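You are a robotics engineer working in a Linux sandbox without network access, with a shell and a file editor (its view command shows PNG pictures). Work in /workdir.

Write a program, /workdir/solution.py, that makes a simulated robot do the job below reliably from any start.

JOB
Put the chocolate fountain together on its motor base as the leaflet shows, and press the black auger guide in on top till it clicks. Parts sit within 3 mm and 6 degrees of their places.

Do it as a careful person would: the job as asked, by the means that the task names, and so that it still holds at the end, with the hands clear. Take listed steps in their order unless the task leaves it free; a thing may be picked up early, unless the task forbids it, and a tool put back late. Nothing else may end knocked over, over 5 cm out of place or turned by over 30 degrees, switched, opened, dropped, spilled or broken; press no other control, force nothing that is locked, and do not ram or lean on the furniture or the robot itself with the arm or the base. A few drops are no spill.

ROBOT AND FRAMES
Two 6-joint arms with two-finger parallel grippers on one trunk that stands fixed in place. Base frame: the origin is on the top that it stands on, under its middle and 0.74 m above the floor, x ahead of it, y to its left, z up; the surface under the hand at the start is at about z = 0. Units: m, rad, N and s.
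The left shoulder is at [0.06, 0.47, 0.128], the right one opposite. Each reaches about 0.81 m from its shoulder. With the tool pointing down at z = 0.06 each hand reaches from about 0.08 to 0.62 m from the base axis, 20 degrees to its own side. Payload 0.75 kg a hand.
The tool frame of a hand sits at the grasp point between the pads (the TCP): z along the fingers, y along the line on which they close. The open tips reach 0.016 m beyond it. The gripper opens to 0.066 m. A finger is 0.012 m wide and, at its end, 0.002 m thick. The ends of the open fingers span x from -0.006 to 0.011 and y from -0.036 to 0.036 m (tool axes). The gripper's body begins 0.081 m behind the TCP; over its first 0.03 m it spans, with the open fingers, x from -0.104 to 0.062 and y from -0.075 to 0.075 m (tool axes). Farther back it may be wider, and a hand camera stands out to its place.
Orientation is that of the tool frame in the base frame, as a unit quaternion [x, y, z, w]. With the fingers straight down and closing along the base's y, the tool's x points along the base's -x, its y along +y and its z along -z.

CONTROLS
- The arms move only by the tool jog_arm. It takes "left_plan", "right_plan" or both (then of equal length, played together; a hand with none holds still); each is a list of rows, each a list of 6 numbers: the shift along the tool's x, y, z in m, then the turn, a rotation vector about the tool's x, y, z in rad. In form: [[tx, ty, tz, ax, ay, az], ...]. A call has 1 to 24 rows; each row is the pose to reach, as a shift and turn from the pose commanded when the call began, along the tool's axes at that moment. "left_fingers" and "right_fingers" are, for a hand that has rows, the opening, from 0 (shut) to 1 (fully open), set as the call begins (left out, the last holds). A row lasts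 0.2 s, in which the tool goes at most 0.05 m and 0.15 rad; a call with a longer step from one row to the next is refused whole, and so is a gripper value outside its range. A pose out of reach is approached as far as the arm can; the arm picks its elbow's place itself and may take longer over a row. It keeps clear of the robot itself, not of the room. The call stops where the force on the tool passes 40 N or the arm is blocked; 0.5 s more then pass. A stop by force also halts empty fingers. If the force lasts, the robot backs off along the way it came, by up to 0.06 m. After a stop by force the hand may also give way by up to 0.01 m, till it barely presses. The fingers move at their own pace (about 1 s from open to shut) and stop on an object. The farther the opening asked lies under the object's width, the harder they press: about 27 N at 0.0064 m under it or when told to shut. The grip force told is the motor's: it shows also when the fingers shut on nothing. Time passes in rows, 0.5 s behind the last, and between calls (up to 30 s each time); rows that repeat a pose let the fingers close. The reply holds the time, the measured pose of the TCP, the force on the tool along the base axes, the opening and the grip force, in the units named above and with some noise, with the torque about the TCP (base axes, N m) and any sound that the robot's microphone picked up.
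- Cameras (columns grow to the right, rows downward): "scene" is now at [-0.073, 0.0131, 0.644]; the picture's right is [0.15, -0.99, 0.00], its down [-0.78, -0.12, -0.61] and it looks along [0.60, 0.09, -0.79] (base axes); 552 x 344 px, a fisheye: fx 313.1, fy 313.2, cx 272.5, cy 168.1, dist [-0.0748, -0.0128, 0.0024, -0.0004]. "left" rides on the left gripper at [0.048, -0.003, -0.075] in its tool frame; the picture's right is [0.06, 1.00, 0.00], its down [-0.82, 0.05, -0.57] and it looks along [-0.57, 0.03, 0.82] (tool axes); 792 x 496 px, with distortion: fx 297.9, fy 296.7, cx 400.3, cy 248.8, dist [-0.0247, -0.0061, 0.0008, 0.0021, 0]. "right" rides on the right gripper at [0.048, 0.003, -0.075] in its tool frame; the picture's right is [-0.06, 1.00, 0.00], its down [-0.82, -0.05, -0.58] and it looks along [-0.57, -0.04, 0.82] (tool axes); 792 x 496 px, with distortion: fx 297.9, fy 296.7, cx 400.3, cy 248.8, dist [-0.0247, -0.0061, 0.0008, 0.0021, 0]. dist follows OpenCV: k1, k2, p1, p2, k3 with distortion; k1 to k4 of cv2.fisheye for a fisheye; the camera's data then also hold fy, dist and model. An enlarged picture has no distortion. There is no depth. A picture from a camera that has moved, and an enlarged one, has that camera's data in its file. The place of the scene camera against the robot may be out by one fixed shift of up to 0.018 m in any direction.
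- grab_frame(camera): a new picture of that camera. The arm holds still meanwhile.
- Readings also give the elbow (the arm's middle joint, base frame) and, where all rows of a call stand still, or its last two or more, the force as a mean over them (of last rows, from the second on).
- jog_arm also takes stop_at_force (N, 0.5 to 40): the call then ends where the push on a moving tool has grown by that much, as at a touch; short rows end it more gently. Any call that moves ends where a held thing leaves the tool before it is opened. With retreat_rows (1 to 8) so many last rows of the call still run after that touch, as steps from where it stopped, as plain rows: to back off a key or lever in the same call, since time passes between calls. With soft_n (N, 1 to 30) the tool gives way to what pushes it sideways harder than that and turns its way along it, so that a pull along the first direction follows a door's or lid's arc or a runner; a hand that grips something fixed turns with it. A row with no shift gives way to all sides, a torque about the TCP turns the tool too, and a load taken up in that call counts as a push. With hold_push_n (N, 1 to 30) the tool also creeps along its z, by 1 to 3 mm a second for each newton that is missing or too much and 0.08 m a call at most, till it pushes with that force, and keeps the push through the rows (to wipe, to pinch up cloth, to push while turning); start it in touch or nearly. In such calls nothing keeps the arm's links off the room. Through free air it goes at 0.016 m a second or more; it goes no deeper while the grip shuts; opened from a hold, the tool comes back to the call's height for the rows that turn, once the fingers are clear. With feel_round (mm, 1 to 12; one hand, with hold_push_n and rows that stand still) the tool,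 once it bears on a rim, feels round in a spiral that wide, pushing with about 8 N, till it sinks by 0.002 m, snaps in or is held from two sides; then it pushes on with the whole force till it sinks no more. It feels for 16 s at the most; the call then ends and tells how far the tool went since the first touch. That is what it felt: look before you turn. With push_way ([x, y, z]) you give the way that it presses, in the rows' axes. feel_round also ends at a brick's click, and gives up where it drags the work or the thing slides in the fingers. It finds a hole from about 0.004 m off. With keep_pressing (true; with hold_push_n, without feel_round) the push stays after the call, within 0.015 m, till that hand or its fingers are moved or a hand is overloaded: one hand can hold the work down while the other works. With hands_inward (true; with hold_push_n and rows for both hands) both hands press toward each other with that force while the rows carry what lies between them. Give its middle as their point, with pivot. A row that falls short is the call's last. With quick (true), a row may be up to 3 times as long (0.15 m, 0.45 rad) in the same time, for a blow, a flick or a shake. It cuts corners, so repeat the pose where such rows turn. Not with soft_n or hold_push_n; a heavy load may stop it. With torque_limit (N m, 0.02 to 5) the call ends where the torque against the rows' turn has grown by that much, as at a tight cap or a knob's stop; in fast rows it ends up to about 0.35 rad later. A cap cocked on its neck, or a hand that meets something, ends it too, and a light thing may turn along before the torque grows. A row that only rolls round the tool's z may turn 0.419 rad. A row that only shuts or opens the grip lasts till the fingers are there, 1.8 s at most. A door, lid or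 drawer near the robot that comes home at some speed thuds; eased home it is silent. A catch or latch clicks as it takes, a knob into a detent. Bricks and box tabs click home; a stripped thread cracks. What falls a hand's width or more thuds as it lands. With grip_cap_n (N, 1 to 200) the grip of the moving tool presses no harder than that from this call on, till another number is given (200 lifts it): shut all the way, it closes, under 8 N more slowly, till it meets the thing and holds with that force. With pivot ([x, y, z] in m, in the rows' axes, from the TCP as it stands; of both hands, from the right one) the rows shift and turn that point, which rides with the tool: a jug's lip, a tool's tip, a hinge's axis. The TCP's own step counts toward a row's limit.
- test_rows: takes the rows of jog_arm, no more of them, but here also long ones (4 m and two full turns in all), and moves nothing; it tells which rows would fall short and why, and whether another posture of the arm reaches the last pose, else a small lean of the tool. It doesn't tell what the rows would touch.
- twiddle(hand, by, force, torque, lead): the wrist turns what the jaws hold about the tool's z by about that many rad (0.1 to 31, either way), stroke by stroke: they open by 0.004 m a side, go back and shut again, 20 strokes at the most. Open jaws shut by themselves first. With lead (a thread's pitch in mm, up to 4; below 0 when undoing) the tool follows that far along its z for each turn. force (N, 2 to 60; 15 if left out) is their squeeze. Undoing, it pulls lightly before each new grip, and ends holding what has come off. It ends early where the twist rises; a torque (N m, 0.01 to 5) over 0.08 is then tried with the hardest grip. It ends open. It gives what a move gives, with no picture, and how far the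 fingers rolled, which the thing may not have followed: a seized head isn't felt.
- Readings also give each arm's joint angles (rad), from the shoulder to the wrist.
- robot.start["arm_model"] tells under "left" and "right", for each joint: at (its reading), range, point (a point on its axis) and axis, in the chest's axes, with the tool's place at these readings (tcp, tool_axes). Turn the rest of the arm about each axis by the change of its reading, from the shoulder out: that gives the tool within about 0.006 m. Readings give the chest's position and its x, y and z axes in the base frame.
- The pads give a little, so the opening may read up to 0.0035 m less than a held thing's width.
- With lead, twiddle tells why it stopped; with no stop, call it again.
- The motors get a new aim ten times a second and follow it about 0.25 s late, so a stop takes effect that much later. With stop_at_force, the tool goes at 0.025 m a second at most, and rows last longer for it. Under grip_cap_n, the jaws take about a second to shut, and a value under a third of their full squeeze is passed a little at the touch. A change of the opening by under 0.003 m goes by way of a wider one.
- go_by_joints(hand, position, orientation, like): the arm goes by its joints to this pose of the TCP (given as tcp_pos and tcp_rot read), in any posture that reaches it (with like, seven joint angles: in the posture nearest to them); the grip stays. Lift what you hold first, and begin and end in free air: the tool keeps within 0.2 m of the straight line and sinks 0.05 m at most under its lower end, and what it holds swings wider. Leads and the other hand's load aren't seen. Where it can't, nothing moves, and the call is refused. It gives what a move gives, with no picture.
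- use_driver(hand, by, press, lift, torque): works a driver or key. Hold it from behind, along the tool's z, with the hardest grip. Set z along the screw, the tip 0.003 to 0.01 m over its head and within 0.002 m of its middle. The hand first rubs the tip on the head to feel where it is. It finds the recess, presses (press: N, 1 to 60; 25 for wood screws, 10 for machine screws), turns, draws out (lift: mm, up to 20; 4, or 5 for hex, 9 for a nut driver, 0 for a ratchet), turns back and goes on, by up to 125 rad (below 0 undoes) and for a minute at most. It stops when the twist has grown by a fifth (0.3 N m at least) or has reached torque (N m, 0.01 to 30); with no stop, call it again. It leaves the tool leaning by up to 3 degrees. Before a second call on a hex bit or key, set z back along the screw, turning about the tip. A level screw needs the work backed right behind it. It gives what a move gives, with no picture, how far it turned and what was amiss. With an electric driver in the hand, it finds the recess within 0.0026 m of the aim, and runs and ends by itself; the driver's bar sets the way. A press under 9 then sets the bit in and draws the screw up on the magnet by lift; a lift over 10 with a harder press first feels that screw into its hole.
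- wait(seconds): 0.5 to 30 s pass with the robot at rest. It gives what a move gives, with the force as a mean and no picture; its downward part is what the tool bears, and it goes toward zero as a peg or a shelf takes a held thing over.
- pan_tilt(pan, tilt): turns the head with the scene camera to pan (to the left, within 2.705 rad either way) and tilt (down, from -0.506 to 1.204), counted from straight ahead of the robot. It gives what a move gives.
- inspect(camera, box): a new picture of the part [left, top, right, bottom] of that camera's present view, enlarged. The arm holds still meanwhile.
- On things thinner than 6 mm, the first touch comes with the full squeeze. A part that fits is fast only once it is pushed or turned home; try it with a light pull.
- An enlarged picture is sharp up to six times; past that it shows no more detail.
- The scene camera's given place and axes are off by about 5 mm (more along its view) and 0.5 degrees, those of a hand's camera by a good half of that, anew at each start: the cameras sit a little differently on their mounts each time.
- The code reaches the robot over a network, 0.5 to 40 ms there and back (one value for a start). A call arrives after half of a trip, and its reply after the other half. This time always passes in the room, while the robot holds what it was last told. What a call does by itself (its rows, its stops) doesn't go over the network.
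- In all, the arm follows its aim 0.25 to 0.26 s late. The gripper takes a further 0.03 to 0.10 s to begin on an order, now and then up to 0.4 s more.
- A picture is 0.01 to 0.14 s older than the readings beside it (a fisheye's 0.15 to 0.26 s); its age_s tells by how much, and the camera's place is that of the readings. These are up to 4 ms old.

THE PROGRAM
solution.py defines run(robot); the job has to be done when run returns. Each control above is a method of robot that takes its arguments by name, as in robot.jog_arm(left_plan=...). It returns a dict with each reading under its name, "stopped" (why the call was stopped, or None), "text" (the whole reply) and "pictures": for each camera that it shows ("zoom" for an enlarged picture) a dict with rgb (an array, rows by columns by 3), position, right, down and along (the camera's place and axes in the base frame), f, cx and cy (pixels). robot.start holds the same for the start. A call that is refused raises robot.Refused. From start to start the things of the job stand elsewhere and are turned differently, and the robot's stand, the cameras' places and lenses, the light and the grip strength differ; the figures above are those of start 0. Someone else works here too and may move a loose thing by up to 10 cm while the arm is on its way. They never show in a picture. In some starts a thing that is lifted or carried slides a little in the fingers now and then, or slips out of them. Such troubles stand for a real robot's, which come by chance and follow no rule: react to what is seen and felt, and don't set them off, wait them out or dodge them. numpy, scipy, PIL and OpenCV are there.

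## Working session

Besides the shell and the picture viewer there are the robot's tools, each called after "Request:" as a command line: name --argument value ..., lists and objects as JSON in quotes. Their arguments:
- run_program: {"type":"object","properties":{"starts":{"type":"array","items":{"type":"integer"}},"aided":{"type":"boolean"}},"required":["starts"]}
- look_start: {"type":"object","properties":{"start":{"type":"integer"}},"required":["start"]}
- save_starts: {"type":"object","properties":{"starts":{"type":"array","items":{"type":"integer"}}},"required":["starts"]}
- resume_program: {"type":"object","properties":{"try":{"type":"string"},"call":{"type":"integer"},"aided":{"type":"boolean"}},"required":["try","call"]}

Start 0 reads:
time: 0.0
left_tcp_pos: [0.3162, 0.2751, 0.3271]
left_tcp_rot: [0.0, 1.0, 0.006, -0.008]
left_ft_force: [1.1, 0.9, 0.4]
left_torque: [0.0, -0.01, 0.0]
left_finger_gap: 0.066
left_gripper_force: 0.0
left_joint angles: [0.651, -0.059, 0.0, 1.306, 0.0, 1.916, 0.649]
left_elbow: [0.093, 0.445, 0.431]
right_tcp_pos: [0.2861, -0.0218, 0.2301]
right_tcp_rot: [-0.006, 1.0, -0.01, -0.006]
right_ft_force: [-0.6, -0.8, -0.3]
right_torque: [0.02, 0.03, -0.01]
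right_finger_gap: 0.066
right_gripper_force: 0.0
right_joint angles: [1.103, 0.607, 0.0, 0.661, 0.002, 1.895, 1.091]
right_elbow: [0.1589, -0.2731, 0.34]
chest position: [-0.0001, 0.0, 0.1282]
chest axes: [[1.0, 0.0004, 0.0], [-0.0004, 1.0, 0.0], [0.0, 0.0, 1.0]]
head pan, tilt: [0.15, 0.913]
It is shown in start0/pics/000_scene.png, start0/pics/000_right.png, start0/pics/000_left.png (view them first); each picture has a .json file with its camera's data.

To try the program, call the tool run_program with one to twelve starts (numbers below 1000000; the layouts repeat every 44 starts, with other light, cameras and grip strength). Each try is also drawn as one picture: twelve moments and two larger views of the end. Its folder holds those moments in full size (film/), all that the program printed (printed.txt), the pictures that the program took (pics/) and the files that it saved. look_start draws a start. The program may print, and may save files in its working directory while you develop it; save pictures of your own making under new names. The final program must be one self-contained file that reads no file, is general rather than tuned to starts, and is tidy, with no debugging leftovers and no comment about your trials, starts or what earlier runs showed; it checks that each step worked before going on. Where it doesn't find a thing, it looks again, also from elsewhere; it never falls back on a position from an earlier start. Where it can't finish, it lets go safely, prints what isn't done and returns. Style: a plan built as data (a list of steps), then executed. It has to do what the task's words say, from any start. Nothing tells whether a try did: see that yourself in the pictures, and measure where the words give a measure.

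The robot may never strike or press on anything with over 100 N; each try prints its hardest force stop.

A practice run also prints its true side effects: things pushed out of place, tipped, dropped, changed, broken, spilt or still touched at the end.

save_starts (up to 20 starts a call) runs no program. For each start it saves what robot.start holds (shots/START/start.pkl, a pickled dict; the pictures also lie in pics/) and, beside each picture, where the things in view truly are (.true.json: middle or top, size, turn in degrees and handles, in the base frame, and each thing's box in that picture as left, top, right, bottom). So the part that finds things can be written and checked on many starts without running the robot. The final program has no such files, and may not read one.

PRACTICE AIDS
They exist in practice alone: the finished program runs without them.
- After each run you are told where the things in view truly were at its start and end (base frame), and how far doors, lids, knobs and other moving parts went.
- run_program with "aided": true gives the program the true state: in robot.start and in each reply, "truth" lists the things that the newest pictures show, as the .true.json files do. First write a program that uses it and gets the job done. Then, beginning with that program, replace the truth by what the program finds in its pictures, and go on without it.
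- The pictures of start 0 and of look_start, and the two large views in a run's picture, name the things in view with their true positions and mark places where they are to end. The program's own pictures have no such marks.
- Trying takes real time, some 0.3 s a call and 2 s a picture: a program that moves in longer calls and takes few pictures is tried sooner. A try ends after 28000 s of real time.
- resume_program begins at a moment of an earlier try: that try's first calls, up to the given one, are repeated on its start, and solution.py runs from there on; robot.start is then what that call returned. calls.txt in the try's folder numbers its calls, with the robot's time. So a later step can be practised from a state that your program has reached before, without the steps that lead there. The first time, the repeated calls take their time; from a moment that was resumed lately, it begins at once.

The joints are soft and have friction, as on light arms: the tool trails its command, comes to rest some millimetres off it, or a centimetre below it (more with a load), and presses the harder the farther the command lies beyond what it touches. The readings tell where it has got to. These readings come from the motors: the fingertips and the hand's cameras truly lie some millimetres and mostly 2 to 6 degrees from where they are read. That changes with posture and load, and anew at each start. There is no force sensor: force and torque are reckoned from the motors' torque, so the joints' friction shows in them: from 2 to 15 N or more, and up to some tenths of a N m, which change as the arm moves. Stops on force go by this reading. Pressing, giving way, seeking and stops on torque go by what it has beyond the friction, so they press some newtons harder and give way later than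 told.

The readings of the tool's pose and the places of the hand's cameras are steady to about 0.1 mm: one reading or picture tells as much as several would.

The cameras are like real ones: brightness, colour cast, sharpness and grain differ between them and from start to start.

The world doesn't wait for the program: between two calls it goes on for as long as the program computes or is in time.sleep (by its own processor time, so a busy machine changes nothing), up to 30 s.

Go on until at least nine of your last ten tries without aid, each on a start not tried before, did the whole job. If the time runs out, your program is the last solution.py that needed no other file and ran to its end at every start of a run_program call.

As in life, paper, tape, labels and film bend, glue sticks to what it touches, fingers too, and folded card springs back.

```bash
cd /workdir && ls -laR . | head -60 && cat start0/pics/*.json; nproc; free -g; python3 -V; pip list 2>/dev/null
```

```text
.:
total 16
drwxr-xr-x  4 agent agent 4096 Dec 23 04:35 .
drwxr-xr-x 22 root  root  4096 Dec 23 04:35 ..
drwxr-xr-x  2 agent agent 4096 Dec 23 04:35 pics
drwxr-xr-x  3 agent agent 4096 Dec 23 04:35 start0

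./pics:
total 8
drwxr-xr-x 2 agent agent 4096 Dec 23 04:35 .
drwxr-xr-x 4 agent agent 4096 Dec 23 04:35 ..

./start0:
total 12
drwxr-xr-x 3 agent agent 4096 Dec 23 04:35 .
drwxr-xr-x 4 agent agent 4096 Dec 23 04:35 ..
drwxr-xr-x 2 agent agent 4096 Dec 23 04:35 pics

./start0/pics:
total 1252
drwxr-xr-x 2 agent agent   4096 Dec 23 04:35 .
drwxr-xr-x 3 agent agent   4096 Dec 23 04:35 ..
-rw-r--r-- 1 agent agent    276 Jan  1  1970 000_left.json
-rw-r--r-- 1 agent agent 447109 Jan  1  1970 000_left.png
-rw-r--r-- 1 agent agent    280 Jan  1  1970 000_right.json
-rw-r--r-- 1 agent agent 533443 Jan  1  1970 000_right.png
-rw-r--r-- 1 agent agent    275 Jan  1  1970 000_scene.json
-rw-r--r-- 1 agent agent 272834 Jan  1  1970 000_scene.png
{"position": [0.2683, 0.271, 0.4046], "right": [-0.0589, 0.9982, 0.0125], "down": [0.8257, 0.0417, 0.5625], "along": [0.5609, 0.0435, -0.8267], "f": 297.9, "cx": 400.3, "cy": 248.8, "fy": 296.7, "dist": [-0.0247, -0.0061, 0.0008, 0.0021, 0], "model": "radial", "age_s": 0.045}{"position": [0.2389, -0.0182, 0.3063], "right": [0.0483, 0.9986, -0.0208], "down": [0.8236, -0.0281, 0.5665], "along": [0.5652, -0.0445, -0.8238], "f": 297.9, "cx": 400.3, "cy": 248.8, "fy": 296.7, "dist": [-0.0247, -0.0061, 0.0008, 0.0021, 0], "model": "radial", "age_s": 0.037}{"position": [-0.073, 0.0131, 0.644], "right": [0.1502, -0.9886, 0.0], "down": [-0.7821, -0.1189, -0.6117], "along": [0.6047, 0.0919, -0.7911], "f": 313.1, "cx": 272.5, "cy": 168.1, "fy": 313.2, "dist": [-0.0748, -0.0128, 0.0024, -0.0004], "model": "fisheye", "age_s": 0.247}2
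               total        used        free      shared  buff/cache   available
Mem:               3           0           3           0           0           3
Swap:              0           0           0
Python 3.13.15
```

View /workdir/start0/pics/000_scene.png

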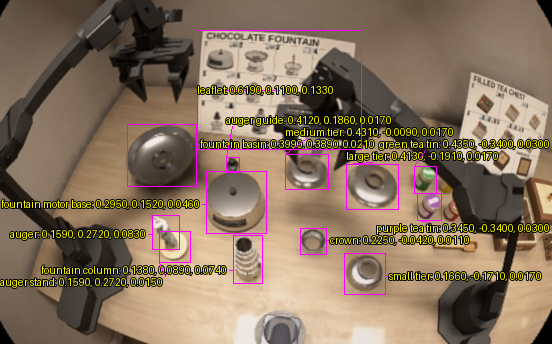

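View /workdir/start0/pics/000_right.png

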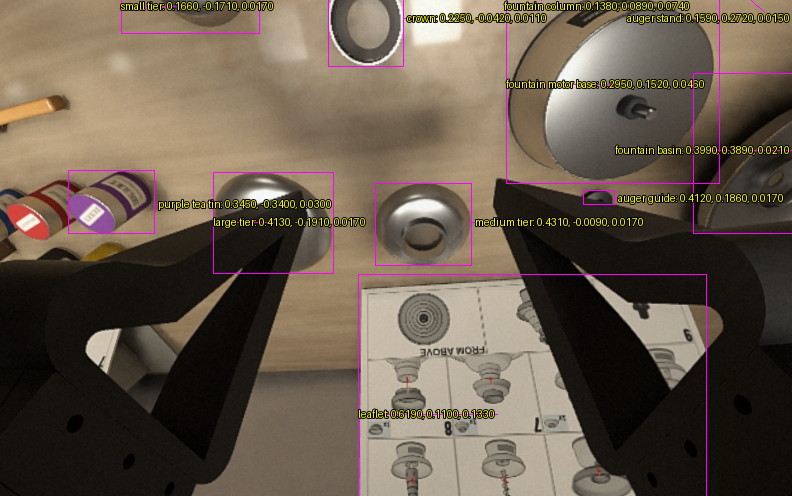

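View /workdir/start0/pics/000_left.png

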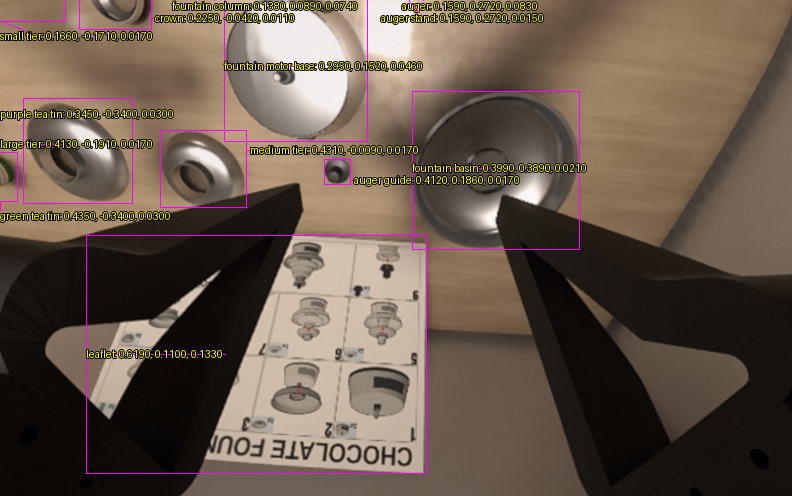

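Request:
save_starts --starts '[0,1,2,3,4,5,6,7,8,9,10,11,12,13,14,15,16,17,18,19]'

```text
shots/0: start.pkl, pics/000_scene.true.json, pics/000_right.true.json, pics/000_left.true.json
shots/1: start.pkl, pics/000_scene.true.json, pics/000_right.true.json, pics/000_left.true.json
shots/2: start.pkl, pics/000_scene.true.json, pics/000_right.true.json, pics/000_left.true.json
shots/3: start.pkl, pics/000_scene.true.json, pics/000_right.true.json, pics/000_left.true.json
shots/4: start.pkl, pics/000_scene.true.json, pics/000_right.true.json, pics/000_left.true.json
shots/5: start.pkl, pics/000_scene.true.json, pics/000_right.true.json, pics/000_left.true.json
shots/6: start.pkl, pics/000_scene.true.json, pics/000_right.true.json, pics/000_left.true.json
shots/7: start.pkl, pics/000_scene.true.json, pics/000_right.true.json, pics/000_left.true.json
shots/8: start.pkl, pics/000_scene.true.json, pics/000_right.true.json, pics/000_left.true.json
shots/9: start.pkl, pics/000_scene.true.json, pics/000_right.true.json, pics/000_left.true.json
shots/10: start.pkl, pics/000_scene.true.json, pics/000_right.true.json, pics/000_left.true.json
shots/11: start.pkl, pics/000_scene.true.json, pics/000_right.true.json, pics/000_left.true.json
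shots/12: start.pkl, pics/000_scene.true.json, pics/000_right.true.json, pics/000_left.true.json
shots/13: start.pkl, pics/000_scene.true.json, pics/000_right.true.json, pics/000_left.true.json
shots/14: start.pkl, pics/000_scene.true.json, pics/000_right.true.json, pics/000_left.true.json
shots/15: start.pkl, pics/000_scene.true.json, pics/000_right.true.json, pics/000_left.true.json
shots/16: start.pkl, pics/000_scene.true.json, pics/000_right.true.json, pics/000_left.true.json
shots/17: start.pkl, pics/000_scene.true.json, pics/000_right.true.json, pics/000_left.true.json
shots/18: start.pkl, pics/000_scene.true.json, pics/000_right.true.json, pics/000_left.true.json
shots/19: start.pkl, pics/000_scene.true.json, pics/000_right.true.json, pics/000_left.true.json
```

```bash
cd /workdir && ls -R shots | head -40; python3 -c "
import numpy, scipy, cv2, PIL
print(numpy.__version__, scipy.__version__, cv2.__version__, PIL.__version__)
"; python3 -c "import matplotlib; print(matplotlib.__version__)"; which gcc g++ cc
```

```text
shots:
0
1
10
11
12
13
14
15
16
17
18
19
2
3
4
5
6
7
8
9

shots/0:
pics
start.pkl

shots/0/pics:
000_left.json
000_left.png
000_left.true.json
000_right.json
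000_right.png
000_right.true.json
000_scene.json
000_scene.png
000_scene.true.json

shots/1:
pics
start.pkl
2.3.5 1.16.1 4.12.0 12.3.0Traceback (most recent call last):
  File "<string>", line 1, in <module>
    import matplotlib; print(matplotlib.__version__)
    ^^^^^^^^^^^^^^^^^
ModuleNotFoundError: No module named 'matplotlib'
which: no gcc in (/usr/local/sbin:/usr/local/bin:/usr/sbin:/usr/bin:/sbin:/bin)
which: no g++ in (/usr/local/sbin:/usr/local/bin:/usr/sbin:/usr/bin:/sbin:/bin)
which: no cc in (/usr/local/sbin:/usr/local/bin:/usr/sbin:/usr/bin:/sbin:/bin)
```

```bash
cd /workdir && cat shots/0/pics/000_scene.true.json; echo; python3 -c "
import pickle
d=pickle.load(open('shots/0/start.pkl','rb'))
for k,v in d.items():
    if k=='pictures':
        for c,p in v.items():
            print(c,{a:(b if a!='rgb' else b.shape) for a,b in p.items()})
    else: print(k,repr(v))
"
```

```text
{"time_s": 0.0, "things": [{"name": "fountain motor base", "centre": [0.295, 0.152, 0.046], "size": [0.146, 0.146, 0.092], "yaw": -89.0, "tilt": 0, "foot_top_z": [0.0, 0.092], "box": [206, 171, 266, 233]}, {"name": "fountain basin", "centre": [0.399, 0.389, 0.021], "size": [0.202, 0.202, 0.042], "yaw": -87.0, "tilt": 0, "foot_top_z": [0.0, 0.042], "box": [127, 124, 196, 186]}, {"name": "auger", "centre": [0.159, 0.272, 0.083], "size": [0.029, 0.029, 0.142], "yaw": -104.0, "tilt": 0, "foot_top_z": [0.012, 0.154], "box": [152, 215, 179, 249]}, {"name": "fountain column", "centre": [0.138, 0.089, 0.074], "size": [0.056, 0.056, 0.148], "yaw": -140.0, "tilt": 0, "foot_top_z": [0.0, 0.148], "box": [233, 235, 262, 283]}, {"name": "large tier", "centre": [0.413, -0.191, 0.017], "size": [0.144, 0.144, 0.033], "yaw": 14.0, "tilt": 0, "foot_top_z": [0.0, 0.033], "box": [346, 164, 398, 209]},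 {"name": "medium tier", "centre": [0.431, -0.009, 0.017], "size": [0.116, 0.116, 0.033], "yaw": -101.0, "tilt": 0, "foot_top_z": [0.0, 0.033], "box": [285, 154, 328, 189]}, {"name": "small tier", "centre": [0.166, -0.171, 0.017], "size": [0.09, 0.09, 0.033], "yaw": 79.0, "tilt": 0, "foot_top_z": [0.0, 0.033], "box": [344, 253, 385, 294]}, {"name": "crown", "centre": [0.225, -0.042, 0.011], "size": [0.058, 0.058, 0.021], "yaw": -163.0, "tilt": 0, "foot_top_z": [0.0, 0.021], "box": [300, 228, 326, 254]}, {"name": "auger guide", "centre": [0.412, 0.186, 0.017], "size": [0.034, 0.033, 0.034], "yaw": -71.0, "tilt": 0, "foot_top_z": [0.0, 0.034], "box": [226, 157, 239, 172]}, {"name": "auger stand", "centre": [0.159, 0.272, 0.015], "size": [0.07, 0.07, 0.029], "yaw": -104.0, "tilt": 0, "foot_top_z": [0.0, 0.029], "box": [159, 231, 190, 262]}, {"name": "leaflet", "centre": [0.619, 0.11, 0.133], "size": [0.42, 0.193, 0.265], "yaw": -90.0, "tilt": 0, "foot_top_z": [0.0, 0.265], "box": [197, 30, 361, 149]}, {"name": "purple tea tin", "centre": [0.345, -0.34, 0.03], "size": [0.047, 0.047, 0.06], "yaw": -65.0, "tilt": 0, "foot_top_z": [0.0, 0.06], "box": [417, 193, 441, 220]}, {"name": "green tea tin", "centre": [0.435, -0.34, 0.03], "size": [0.047, 0.047, 0.06], "yaw": -92.0, "tilt": 0, "foot_top_z": [0.0, 0.06], "box": [414, 166, 436, 193]}]}
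stopped None
text 'time: 0.0\nleft_tcp_pos: [0.3162, 0.2751, 0.3271]\nleft_tcp_rot: [0.0, 1.0, 0.006, -0.008]\nleft_ft_force: [1.1, 0.9, 0.4]\nleft_torque: [0.0, -0.01, 0.0]\nleft_finger_gap: 0.066\nleft_gripper_force: 0.0\nleft_joint angles: [0.651, -0.059, 0.0, 1.306, 0.0, 1.916, 0.649]\nleft_elbow: [0.093, 0.445, 0.431]\nright_tcp_pos: [0.2861, -0.0218, 0.2301]\nright_tcp_rot: [-0.006, 1.0, -0.01, -0.006]\nright_ft_force: [-0.6, -0.8, -0.3]\nright_torque: [0.02, 0.03, -0.01]\nright_finger_gap: 0.066\nright_gripper_force: 0.0\nright_joint angles: [1.103, 0.607, 0.0, 0.661, 0.002, 1.895, 1.091]\nright_elbow: [0.1589, -0.2731, 0.34]\nchest position: [-0.0001, 0.0, 0.1282]\nchest axes: [[1.0, 0.0004, 0.0], [-0.0004, 1.0, 0.0], [0.0, 0.0, 1.0]]\nhead pan, tilt: [0.15, 0.913]'
time 0.0
left_tcp_pos [0.3162, 0.2751, 0.3271]
left_tcp_rot [0.0, 1.0, 0.006, -0.008]
left_ft_force [1.1, 0.9, 0.4]
left_torque [0.0, -0.01, 0.0]
left_finger_gap 0.066
left_gripper_force 0.0
left_joint angles [0.651, -0.059, 0.0, 1.306, 0.0, 1.916, 0.649]
left_elbow [0.093, 0.445, 0.431]
right_tcp_pos [0.2861, -0.0218, 0.2301]
right_tcp_rot [-0.006, 1.0, -0.01, -0.006]
right_ft_force [-0.6, -0.8, -0.3]
right_torque [0.02, 0.03, -0.01]
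right_finger_gap 0.066
right_gripper_force 0.0
right_joint angles [1.103, 0.607, 0.0, 0.661, 0.002, 1.895, 1.091]
right_elbow [0.1589, -0.2731, 0.34]
chest position [-0.0001, 0.0, 0.1282]
chest axes [[1.0, 0.0004, 0.0], [-0.0004, 1.0, 0.0], [0.0, 0.0, 1.0]]
head pan, tilt [0.15, 0.913]
scene {'position': array([-0.073 ,  0.0131,  0.644 ]), 'right': array([ 0.1502, -0.9886,  0.    ]), 'down': array([-0.7821, -0.1189, -0.6117]), 'along': array([ 0.6047,  0.0919, -0.7911]), 'f': 313.1, 'cx': 272.5, 'cy': 168.1, 'fy': 313.2, 'dist': array([-0.0748, -0.0128,  0.0024, -0.0004]), 'model': 'fisheye', 'age_s': 0.247, 'rgb': (344, 552, 3)}
right {'position': array([ 0.2389, -0.0182,  0.3063]), 'right': array([ 0.0483,  0.9986, -0.0208]), 'down': array([ 0.8236, -0.0281,  0.5665]), 'along': array([ 0.5652, -0.0445, -0.8238]), 'f': 297.9, 'cx': 400.3, 'cy': 248.8, 'fy': 296.7, 'dist': array([-0.0247, -0.0061,  0.0008,  0.0021,  0.    ]), 'model': 'radial', 'age_s': 0.037, 'rgb': (496, 792, 3)}
left {'position': array([0.2683, 0.271 , 0.4046]), 'right': array([-0.0589,  0.9982,  0.0125]), 'down': array([0.8257, 0.0417, 0.5625]), 'along': array([ 0.5609,  0.0435, -0.8267]), 'f': 297.9, 'cx': 400.3, 'cy': 248.8, 'fy': 296.7, 'dist': array([-0.0247, -0.0061,  0.0008,  0.0021,  0.    ]), 'model': 'radial', 'age_s': 0.045, 'rgb': (496, 792, 3)}
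arm_model {'left': {'at': [0.65031, -0.05969, 0.0, 1.3062, 0.0007, 1.91585, 0.64856], 'range': [[-3.05433, 3.05433], [-1.81514, 1.22173], [0.0, 0.0], [0.03491, 3.10669], [-3.05433, 3.05433], [-1.8326, 2.19911], [-3.05433, 3.05433]], 'point': [[0.06, 0.47, -0.048], [0.06, 0.47, 0.0], [0.06, 0.47, 0.0], [0.0931, 0.4449, 0.3031], [0.2439, 0.3301, 0.3668], [0.3194, 0.2727, 0.3987], [0.3176, 0.274, 0.2939]], 'axis': [[0.0, 0.0, -1.0], [0.6054, 0.7959, 0.0], [0.0, 0.0, 0.0], [0.6054, 0.7959, 0.0], [-0.7544, 0.5738, -0.3187], [0.6056, 0.7958, -0.0006], [0.0168, -0.012, 0.9998]], 'slides': [False, False, False, False, False, False, False], 'tcp': [0.3161, 0.2751, 0.199], 'tool_axes': [[-0.9999, 0.001, 0.016], [0.0012, 0.9999, 0.012], [-0.016, 0.012, -0.9998]]}, 'right': {'at': [1.10322, 0.6072, 0.0, 0.66148, 0.00175, 1.89613, 1.09153], 'range': [[-3.05433, 3.05433], [-1.81514, 1.22173], [0.0, 0.0], [0.03491, 3.10669], [-3.05433, 3.05433], [-1.8326, 2.19911], [-3.05433, 3.05433]], 'point': [[0.06, -0.47, -0.048], [0.06, -0.47, 0.0], [0.06, -0.47, 0.0], [0.1592, -0.2735, 0.2124], [0.2453, -0.1031, 0.2719], [0.2883, -0.0179, 0.3017], [0.287, -0.02, 0.197]], 'axis': [[0.0, 0.0, 1.0], [-0.8927, 0.4507, 0.0], [0.0, 0.0, 0.0], [-0.8927, 0.4507, 0.0], [0.4303, 0.8522, 0.2975], [-0.8929, 0.4503, 0.0017], [-0.012, -0.02, -0.9997]], 'slides': [False, False, False, False, False, False, False], 'tcp': [0.286, -0.0219, 0.102], 'tool_axes': [[-0.9999, -0.0113, 0.0114], [-0.0115, 0.9997, -0.0199], [-0.0112, -0.02, -0.9997]]}}
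```

Request:
save_starts --starts '[20,21,22,23,24,25,26,27,28,29]'

```text
shots/20: start.pkl, pics/000_scene.true.json, pics/000_right.true.json, pics/000_left.true.json
shots/21: start.pkl, pics/000_scene.true.json, pics/000_right.true.json, pics/000_left.true.json
shots/22: start.pkl, pics/000_scene.true.json, pics/000_right.true.json, pics/000_left.true.json
shots/23: start.pkl, pics/000_scene.true.json, pics/000_right.true.json, pics/000_left.true.json
shots/24: start.pkl, pics/000_scene.true.json, pics/000_right.true.json, pics/000_left.true.json
shots/25: start.pkl, pics/000_scene.true.json, pics/000_right.true.json, pics/000_left.true.json
shots/26: start.pkl, pics/000_scene.true.json, pics/000_right.true.json, pics/000_left.true.json
shots/27: start.pkl, pics/000_scene.true.json, pics/000_right.true.json, pics/000_left.true.json
shots/28: start.pkl, pics/000_scene.true.json, pics/000_right.true.json, pics/000_left.true.json
shots/29: start.pkl, pics/000_scene.true.json, pics/000_right.true.json, pics/000_left.true.json
```

```bash
cd /workdir && mkdir -p v && python3 -c "
import cv2, numpy as np
for k in range(3):
    ims=[cv2.imread(f'shots/{i}/pics/000_scene.png') for i in range(k*10,k*10+9)]
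    print([i.shape for i in ims])
    m=np.vstack([np.hstack(ims[r*3:r*3+3]) for r in range(3)])
    cv2.imwrite(f'v/m{k}.png',m)
"
python3 -c "
import json,pickle
for i in range(30):
    T={}
    for c in ['scene','left','right']:
        for t in json.load(open(f'/workdir/shots/{i}/pics/000_{c}.true.json'))['things']: T[t['name']]=t
    d=pickle.load(open(f'/workdir/shots/{i}/start.pkl','rb'))
    print(i,d['left_tcp_pos'],d['right_tcp_pos'],d['head pan, tilt'],d['chest position'])
    for n,t in T.items(): print('   ',n,t['centre'],t['size'],t['yaw'],t['tilt'],t['foot_top_z'])
" > v/all.txt; head -120 v/all.txt
```

```text
[(344, 552, 3), (344, 552, 3), (344, 552, 3), (344, 552, 3), (344, 552, 3), (344, 552, 3), (344, 552, 3), (344, 552, 3), (344, 552, 3)]
[(344, 552, 3), (344, 552, 3), (344, 552, 3), (344, 552, 3), (344, 552, 3), (344, 552, 3), (344, 552, 3), (344, 552, 3), (344, 552, 3)]
[(344, 552, 3), (344, 552, 3), (344, 552, 3), (344, 552, 3), (344, 552, 3), (344, 552, 3), (344, 552, 3), (344, 552, 3), (344, 552, 3)]
0 [0.3162, 0.2751, 0.3271] [0.2861, -0.0218, 0.2301] [0.15, 0.913] [-0.0001, 0.0, 0.1282]
    fountain motor base [0.295, 0.152, 0.046] [0.146, 0.146, 0.092] -89.0 0 [0.0, 0.092]
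    fountain basin [0.399, 0.389, 0.021] [0.202, 0.202, 0.042] -87.0 0 [0.0, 0.042]
    auger [0.159, 0.272, 0.083] [0.029, 0.029, 0.142] -104.0 0 [0.012, 0.154]
    fountain column [0.138, 0.089, 0.074] [0.056, 0.056, 0.148] -140.0 0 [0.0, 0.148]
    large tier [0.413, -0.191, 0.017] [0.144, 0.144, 0.033] 14.0 0 [0.0, 0.033]
    medium tier [0.431, -0.009, 0.017] [0.116, 0.116, 0.033] -101.0 0 [0.0, 0.033]
    small tier [0.166, -0.171, 0.017] [0.09, 0.09, 0.033] 79.0 0 [0.0, 0.033]
    crown [0.225, -0.042, 0.011] [0.058, 0.058, 0.021] -163.0 0 [0.0, 0.021]
    auger guide [0.412, 0.186, 0.017] [0.034, 0.033, 0.034] -71.0 0 [0.0, 0.034]
    auger stand [0.159, 0.272, 0.015] [0.07, 0.07, 0.029] -104.0 0 [0.0, 0.029]
    leaflet [0.619, 0.11, 0.133] [0.42, 0.193, 0.265] -90.0 0 [0.0, 0.265]
    purple tea tin [0.345, -0.34, 0.03] [0.047, 0.047, 0.06] -65.0 0 [0.0, 0.06]
    green tea tin [0.435, -0.34, 0.03] [0.047, 0.047, 0.06] -92.0 0 [0.0, 0.06]
1 [0.2911, 0.302, 0.3449] [0.3949, -0.4697, 0.2022] [-0.232, 1.075] [0.0, -0.0, 0.1279]
    fountain motor base [0.249, 0.136, 0.046] [0.146, 0.146, 0.092] -98.0 0 [0.0, 0.092]
    fountain basin [0.296, 0.355, 0.021] [0.202, 0.202, 0.042] -92.0 0 [0.0, 0.042]
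    auger [-0.007, 0.261, 0.083] [0.029, 0.029, 0.142] -110.0 0 [0.012, 0.154]
    fountain column [0.063, 0.103, 0.074] [0.056, 0.056, 0.148] 116.0 0 [0.0, 0.148]
    large tier [0.293, -0.177, 0.017] [0.144, 0.144, 0.033] -101.0 0 [0.0, 0.033]
    medium tier [0.34, -0.015, 0.017] [0.116, 0.116, 0.033] -90.0 0 [0.0, 0.033]
    small tier [0.137, -0.195, 0.017] [0.09, 0.09, 0.033] 5.0 0 [0.0, 0.033]
    crown [0.111, -0.023, 0.011] [0.058, 0.058, 0.021] 39.0 0 [0.0, 0.021]
    auger guide [0.139, 0.299, 0.017] [0.034, 0.033, 0.034] -133.0 0 [0.0, 0.034]
    black tea tin [0.335, -0.51, 0.03] [0.047, 0.047, 0.06] -110.0 0 [0.0, 0.06]
    yellow tea tin [0.335, -0.425, 0.03] [0.047, 0.047, 0.06] -101.0 0 [0.0, 0.06]
    green tea tin [0.335, -0.34, 0.03] [0.047, 0.047, 0.06] -92.0 0 [0.0, 0.06]
    blue tea tin [0.245, -0.51, 0.03] [0.047, 0.047, 0.06] -83.0 0 [0.0, 0.06]
    red tea tin [0.245, -0.425, 0.03] [0.047, 0.047, 0.06] -74.0 0 [0.0, 0.06]
    purple tea tin [0.245, -0.34, 0.03] [0.047, 0.047, 0.06] -65.0 0 [0.0, 0.06]
    leaflet [0.519, -0.68, 0.133] [0.42, 0.193, 0.265] -90.0 0 [0.0, 0.265]
2 [0.3342, 0.1123, 0.232] [0.3121, -0.164, 0.2328] [-0.339, 1.201] [0.0, 0.0001, 0.1279]
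    fountain motor base [0.37, 0.057, 0.046] [0.146, 0.146, 0.092] 84.0 0 [0.0, 0.092]
    fountain basin [0.405, 0.26, 0.021] [0.202, 0.202, 0.042] -90.0 0 [0.0, 0.042]
    auger [0.116, 0.252, 0.083] [0.029, 0.029, 0.142] -111.0 0 [0.012, 0.154]
    fountain column [0.141, 0.023, 0.074] [0.056, 0.056, 0.148] 159.0 0 [0.0, 0.148]
    large tier [0.402, -0.285, 0.017] [0.144, 0.144, 0.033] -103.0 0 [0.0, 0.033]
    medium tier [0.413, -0.104, 0.017] [0.116, 0.116, 0.033] -90.0 0 [0.0, 0.033]
    small tier [0.133, -0.301, 0.017] [0.09, 0.09, 0.033] 97.0 0 [0.0, 0.033]
    crown [0.248, -0.166, 0.011] [0.058, 0.058, 0.021] -164.0 0 [0.0, 0.021]
    auger guide [0.228, 0.014, 0.017] [0.034, 0.033, 0.034] 66.0 0 [0.0, 0.034]
    leaflet [0.617, -0.006, 0.133] [0.42, 0.193, 0.265] -90.0 0 [0.0, 0.265]
    purple tea tin [0.345, -0.44, 0.03] [0.047, 0.047, 0.06] -65.0 0 [0.0, 0.06]
    auger stand [0.116, 0.252, 0.015] [0.07, 0.07, 0.029] -111.0 0 [0.0, 0.029]
    green tea tin [0.435, -0.44, 0.03] [0.047, 0.047, 0.06] -92.0 0 [0.0, 0.06]
    red tea tin [0.345, -0.525, 0.03] [0.047, 0.047, 0.06] -74.0 0 [0.0, 0.06]
    yellow tea tin [0.435, -0.525, 0.03] [0.047, 0.047, 0.06] -101.0 0 [0.0, 0.06]
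    tea scoop [0.245, -0.53, 0.009] [0.15, 0.03, 0.018] -90.0 0 [0.0, 0.018]
3 [0.2872, 0.0149, 0.2304] [0.3857, -0.281, 0.2328] [-0.272, 0.801] [-0.0001, -0.0, 0.1279]
    fountain motor base [0.223, 0.036, 0.046] [0.146, 0.146, 0.092] 176.0 0 [0.0, 0.092]
    fountain basin [0.383, 0.26, 0.021] [0.202, 0.202, 0.042] -87.0 0 [0.0, 0.042]
    auger [0.164, 0.197, 0.083] [0.029, 0.029, 0.142] -112.0 0 [0.012, 0.154]
    fountain column [0.381, 0.01, 0.074] [0.056, 0.056, 0.148] -124.0 0 [0.0, 0.148]
    large tier [0.497, -0.316, 0.017] [0.144, 0.144, 0.033] -11.0 0 [0.0, 0.033]
    medium tier [0.413, -0.122, 0.017] [0.116, 0.116, 0.033] -94.0 0 [0.0, 0.033]
    small tier [0.272, -0.251, 0.017] [0.09, 0.09, 0.033] 114.0 0 [0.0, 0.033]
    crown [0.041, -0.138, 0.011] [0.058, 0.058, 0.021] 175.0 0 [0.0, 0.021]
    auger guide [0.269, -0.122, 0.017] [0.034, 0.033, 0.034] -78.0 0 [0.0, 0.034]
    purple tea tin [0.345, -0.44, 0.03] [0.047, 0.047, 0.06] -65.0 0 [0.0, 0.06]
    green tea tin [0.435, -0.44, 0.03] [0.047, 0.047, 0.06] -92.0 0 [0.0, 0.06]
    auger stand [0.164, 0.197, 0.015] [0.07, 0.07, 0.029] -112.0 0 [0.0, 0.029]
    red tea tin [0.345, -0.525, 0.03] [0.047, 0.047, 0.06] -74.0 0 [0.0, 0.06]
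    yellow tea tin [0.435, -0.525, 0.03] [0.047, 0.047, 0.06] -101.0 0 [0.0, 0.06]
    leaflet [0.619, 0.01, 0.133] [0.42, 0.193, 0.265] -90.0 0 [0.0, 0.265]
    tea scoop [0.245, -0.53, 0.009] [0.15, 0.03, 0.018] -90.0 0 [0.0, 0.018]
4 [0.3299, 0.1272, 0.2602] [0.3139, -0.16, 0.232] [0.014, 1.164] [0.0001, 0.0001, 0.128]
    fountain motor base [0.298, 0.017, 0.046] [0.146, 0.146, 0.092] -105.0 0 [0.0, 0.092]
    fountain basin [0.396, 0.288, 0.021] [0.202, 0.202, 0.042] -91.0 0 [0.0, 0.042]
    auger [0.114, 0.163, 0.083] [0.029, 0.029, 0.142] -122.0 0 [0.012, 0.154]
    fountain column [0.223, 0.176, 0.074] [0.056, 0.056, 0.148] -107.0 0 [0.0, 0.148]
    large tier [0.464, -0.312, 0.017] [0.144, 0.144, 0.033] -5.0 0 [0.0, 0.033]
    medium tier [0.432, -0.145, 0.017] [0.116, 0.116, 0.033] -73.0 0 [0.0, 0.033]
    small tier [0.272, -0.159, 0.017] [0.09, 0.09, 0.033] -17.0 0 [0.0, 0.033]
    crown [0.118, -0.159, 0.011] [0.058, 0.058, 0.021] -77.0 0 [0.0, 0.021]
    auger guide [0.147, 0.071, 0.017] [0.034, 0.033, 0.034] -16.0 0 [0.0, 0.034]
    auger stand [0.114, 0.163, 0.015] [0.07, 0.07, 0.029] -122.0 0 [0.0, 0.029]
    purple tea tin [0.345, -0.44, 0.03] [0.047, 0.047, 0.06] -65.0 0 [0.0, 0.06]
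    leaflet [0.619, 0.01, 0.133] [0.42, 0.193, 0.265] -90.0 0 [0.0, 0.265]
    green tea tin [0.435, -0.44, 0.03] [0.047, 0.047, 0.06] -92.0 0 [0.0, 0.06]
    red tea tin [0.345, -0.525, 0.03] [0.047, 0.047, 0.06] -74.0 0 [0.0, 0.06]
    yellow tea tin [0.435, -0.525, 0.03] [0.047, 0.047, 0.06] -101.0 0 [0.0, 0.06]
    tea scoop [0.245, -0.53, 0.009] [0.15, 0.03, 0.018] -90.0 0 [0.0, 0.018]
5 [0.346, 0.0686, 0.2302] [0.333, -0.2526, 0.2719] [0.059, 1.201] [-0.0, -0.0002, 0.128]
    fountain motor base [0.262, 0.054, 0.046] [0.146, 0.146, 0.092] -89.0 0 [0.0, 0.092]
    fountain basin [0.342, 0.279, 0.021] [0.202, 0.202, 0.042] -87.0 0 [0.0, 0.042]
    auger [0.121, 0.247, 0.083] [0.029, 0.029, 0.142] -91.0 0 [0.012, 0.154]
    fountain column [0.012, 0.099, 0.074] [0.056, 0.056, 0.148] 150.0 0 [0.0, 0.148]
    large tier [0.364, -0.262, 0.017] [0.144, 0.144, 0.033] -89.0 0 [0.0, 0.033]
    medium tier [0.374, -0.108, 0.017] [0.116, 0.116, 0.033] -90.0 0 [0.0, 0.033]
    small tier [0.216, -0.277, 0.017] [0.09, 0.09, 0.033] 95.0 0 [0.0, 0.033]
    crown [0.073, -0.156, 0.011] [0.058, 0.058, 0.021] 18.0 0 [0.0, 0.021]
    auger guide [0.178, -0.18, 0.017] [0.034, 0.033, 0.034] -149.0 0 [0.0, 0.034]
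    leaflet [0.569, 0.01, 0.133] [0.42, 0.193, 0.265] -90.0 0 [0.0, 0.265]
    purple tea tin [0.295, -0.44, 0.03] [0.047, 0.047, 0.06] -65.0 0 [0.0, 0.06]
    green tea tin [0.385, -0.44, 0.03] [0.047, 0.047, 0.06] -92.0 0 [0.0, 0.06]
    auger stand [0.122, 0.247, 0.015] [0.07, 0.07, 0.029] -91.0 0 [0.0, 0.029]
    red tea tin [0.295, -0.525, 0.03] [0.047, 0.047, 0.06] -74.0 0 [0.0, 0.06]
    yellow tea tin [0.385, -0.525, 0.03] [0.047, 0.047, 0.06] -101.0 0 [0.0, 0.06]
    tea scoop [0.195, -0.53, 0.009] [0.15, 0.03, 0.018] -90.0 0 [0.0, 0.018]
6 [0.2704, 0.3202, 0.3292] [0.2857, -0.0205, 0.2309] [-0.262, 1.178] [0.0001, 0.0002, 0.1279]
    fountain motor base [0.21, 0.09, 0.046] [0.146, 0.146, 0.092] 107.0 0 [0.0, 0.092]
    fountain basin [0.344, 0.31, 0.021] [0.202, 0.202, 0.042] -85.0 0 [0.0, 0.042]
    auger [0.132, 0.34, 0.083] [0.029, 0.029, 0.142] -82.0 0 [0.012, 0.154]
    fountain column [0.04, 0.215, 0.074] [0.056, 0.056, 0.148] 64.0 0 [0.0, 0.148]
    large tier [0.374, -0.194, 0.017] [0.144, 0.144, 0.033] -3.0 0 [0.0, 0.033]
    medium tier [0.388, -0.035, 0.017] [0.116, 0.116, 0.033] -97.0 0 [0.0, 0.033]
    small tier [0.042, -0.127, 0.017] [0.09, 0.09, 0.033] 19.0 0 [0.0, 0.033]
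    crown [0.212, -0.099, 0.011] [0.058, 0.058, 0.021] -73.0 0 [0.0, 0.021]
    auger guide [0.186, 0.246, 0.017] [0.034, 0.033, 0.034] -85.0 0 [0.0, 0.034]
    leaflet [0.567, 0.111, 0.133] [0.42, 0.193, 0.265] -90.0 0 [0.0, 0.265]
    auger stand [0.132, 0.34, 0.015] [0.07, 0.07, 0.029] -82.0 0 [0.0, 0.029]
    purple tea tin [0.295, -0.34, 0.03] [0.047, 0.047, 0.06] -65.0 0 [0.0, 0.06]
    green tea tin [0.385, -0.34, 0.03] [0.047, 0.047, 0.06] -92.0 0 [0.0, 0.06]
    red tea tin [0.295, -0.425, 0.03] [0.047, 0.047, 0.06] -74.0 0 [0.0, 0.06]
7 [0.3941, 0.4702, 0.2015] [0.3474, -0.4578, 0.3174] [-0.204, 0.791] [-0.0, 0.0001, 0.128]
    fountain motor base [0.183, -0.067, 0.046] [0.146, 0.146, 0.092] -163.0 0 [0.0, 0.092]
    fountain basin [0.381, 0.229, 0.021] [0.202, 0.202, 0.042] -91.0 0 [0.0, 0.042]
    auger [0.177, 0.242, 0.083] [0.029, 0.029, 0.142] -57.0 0 [0.012, 0.154]
    fountain column [0.186, 0.117, 0.074] [0.056, 0.056, 0.148] -132.0 0 [0.0, 0.148]
    large tier [0.409, -0.3, 0.017] [0.144, 0.144, 0.033] 104.0 0 [0.0, 0.033]
```

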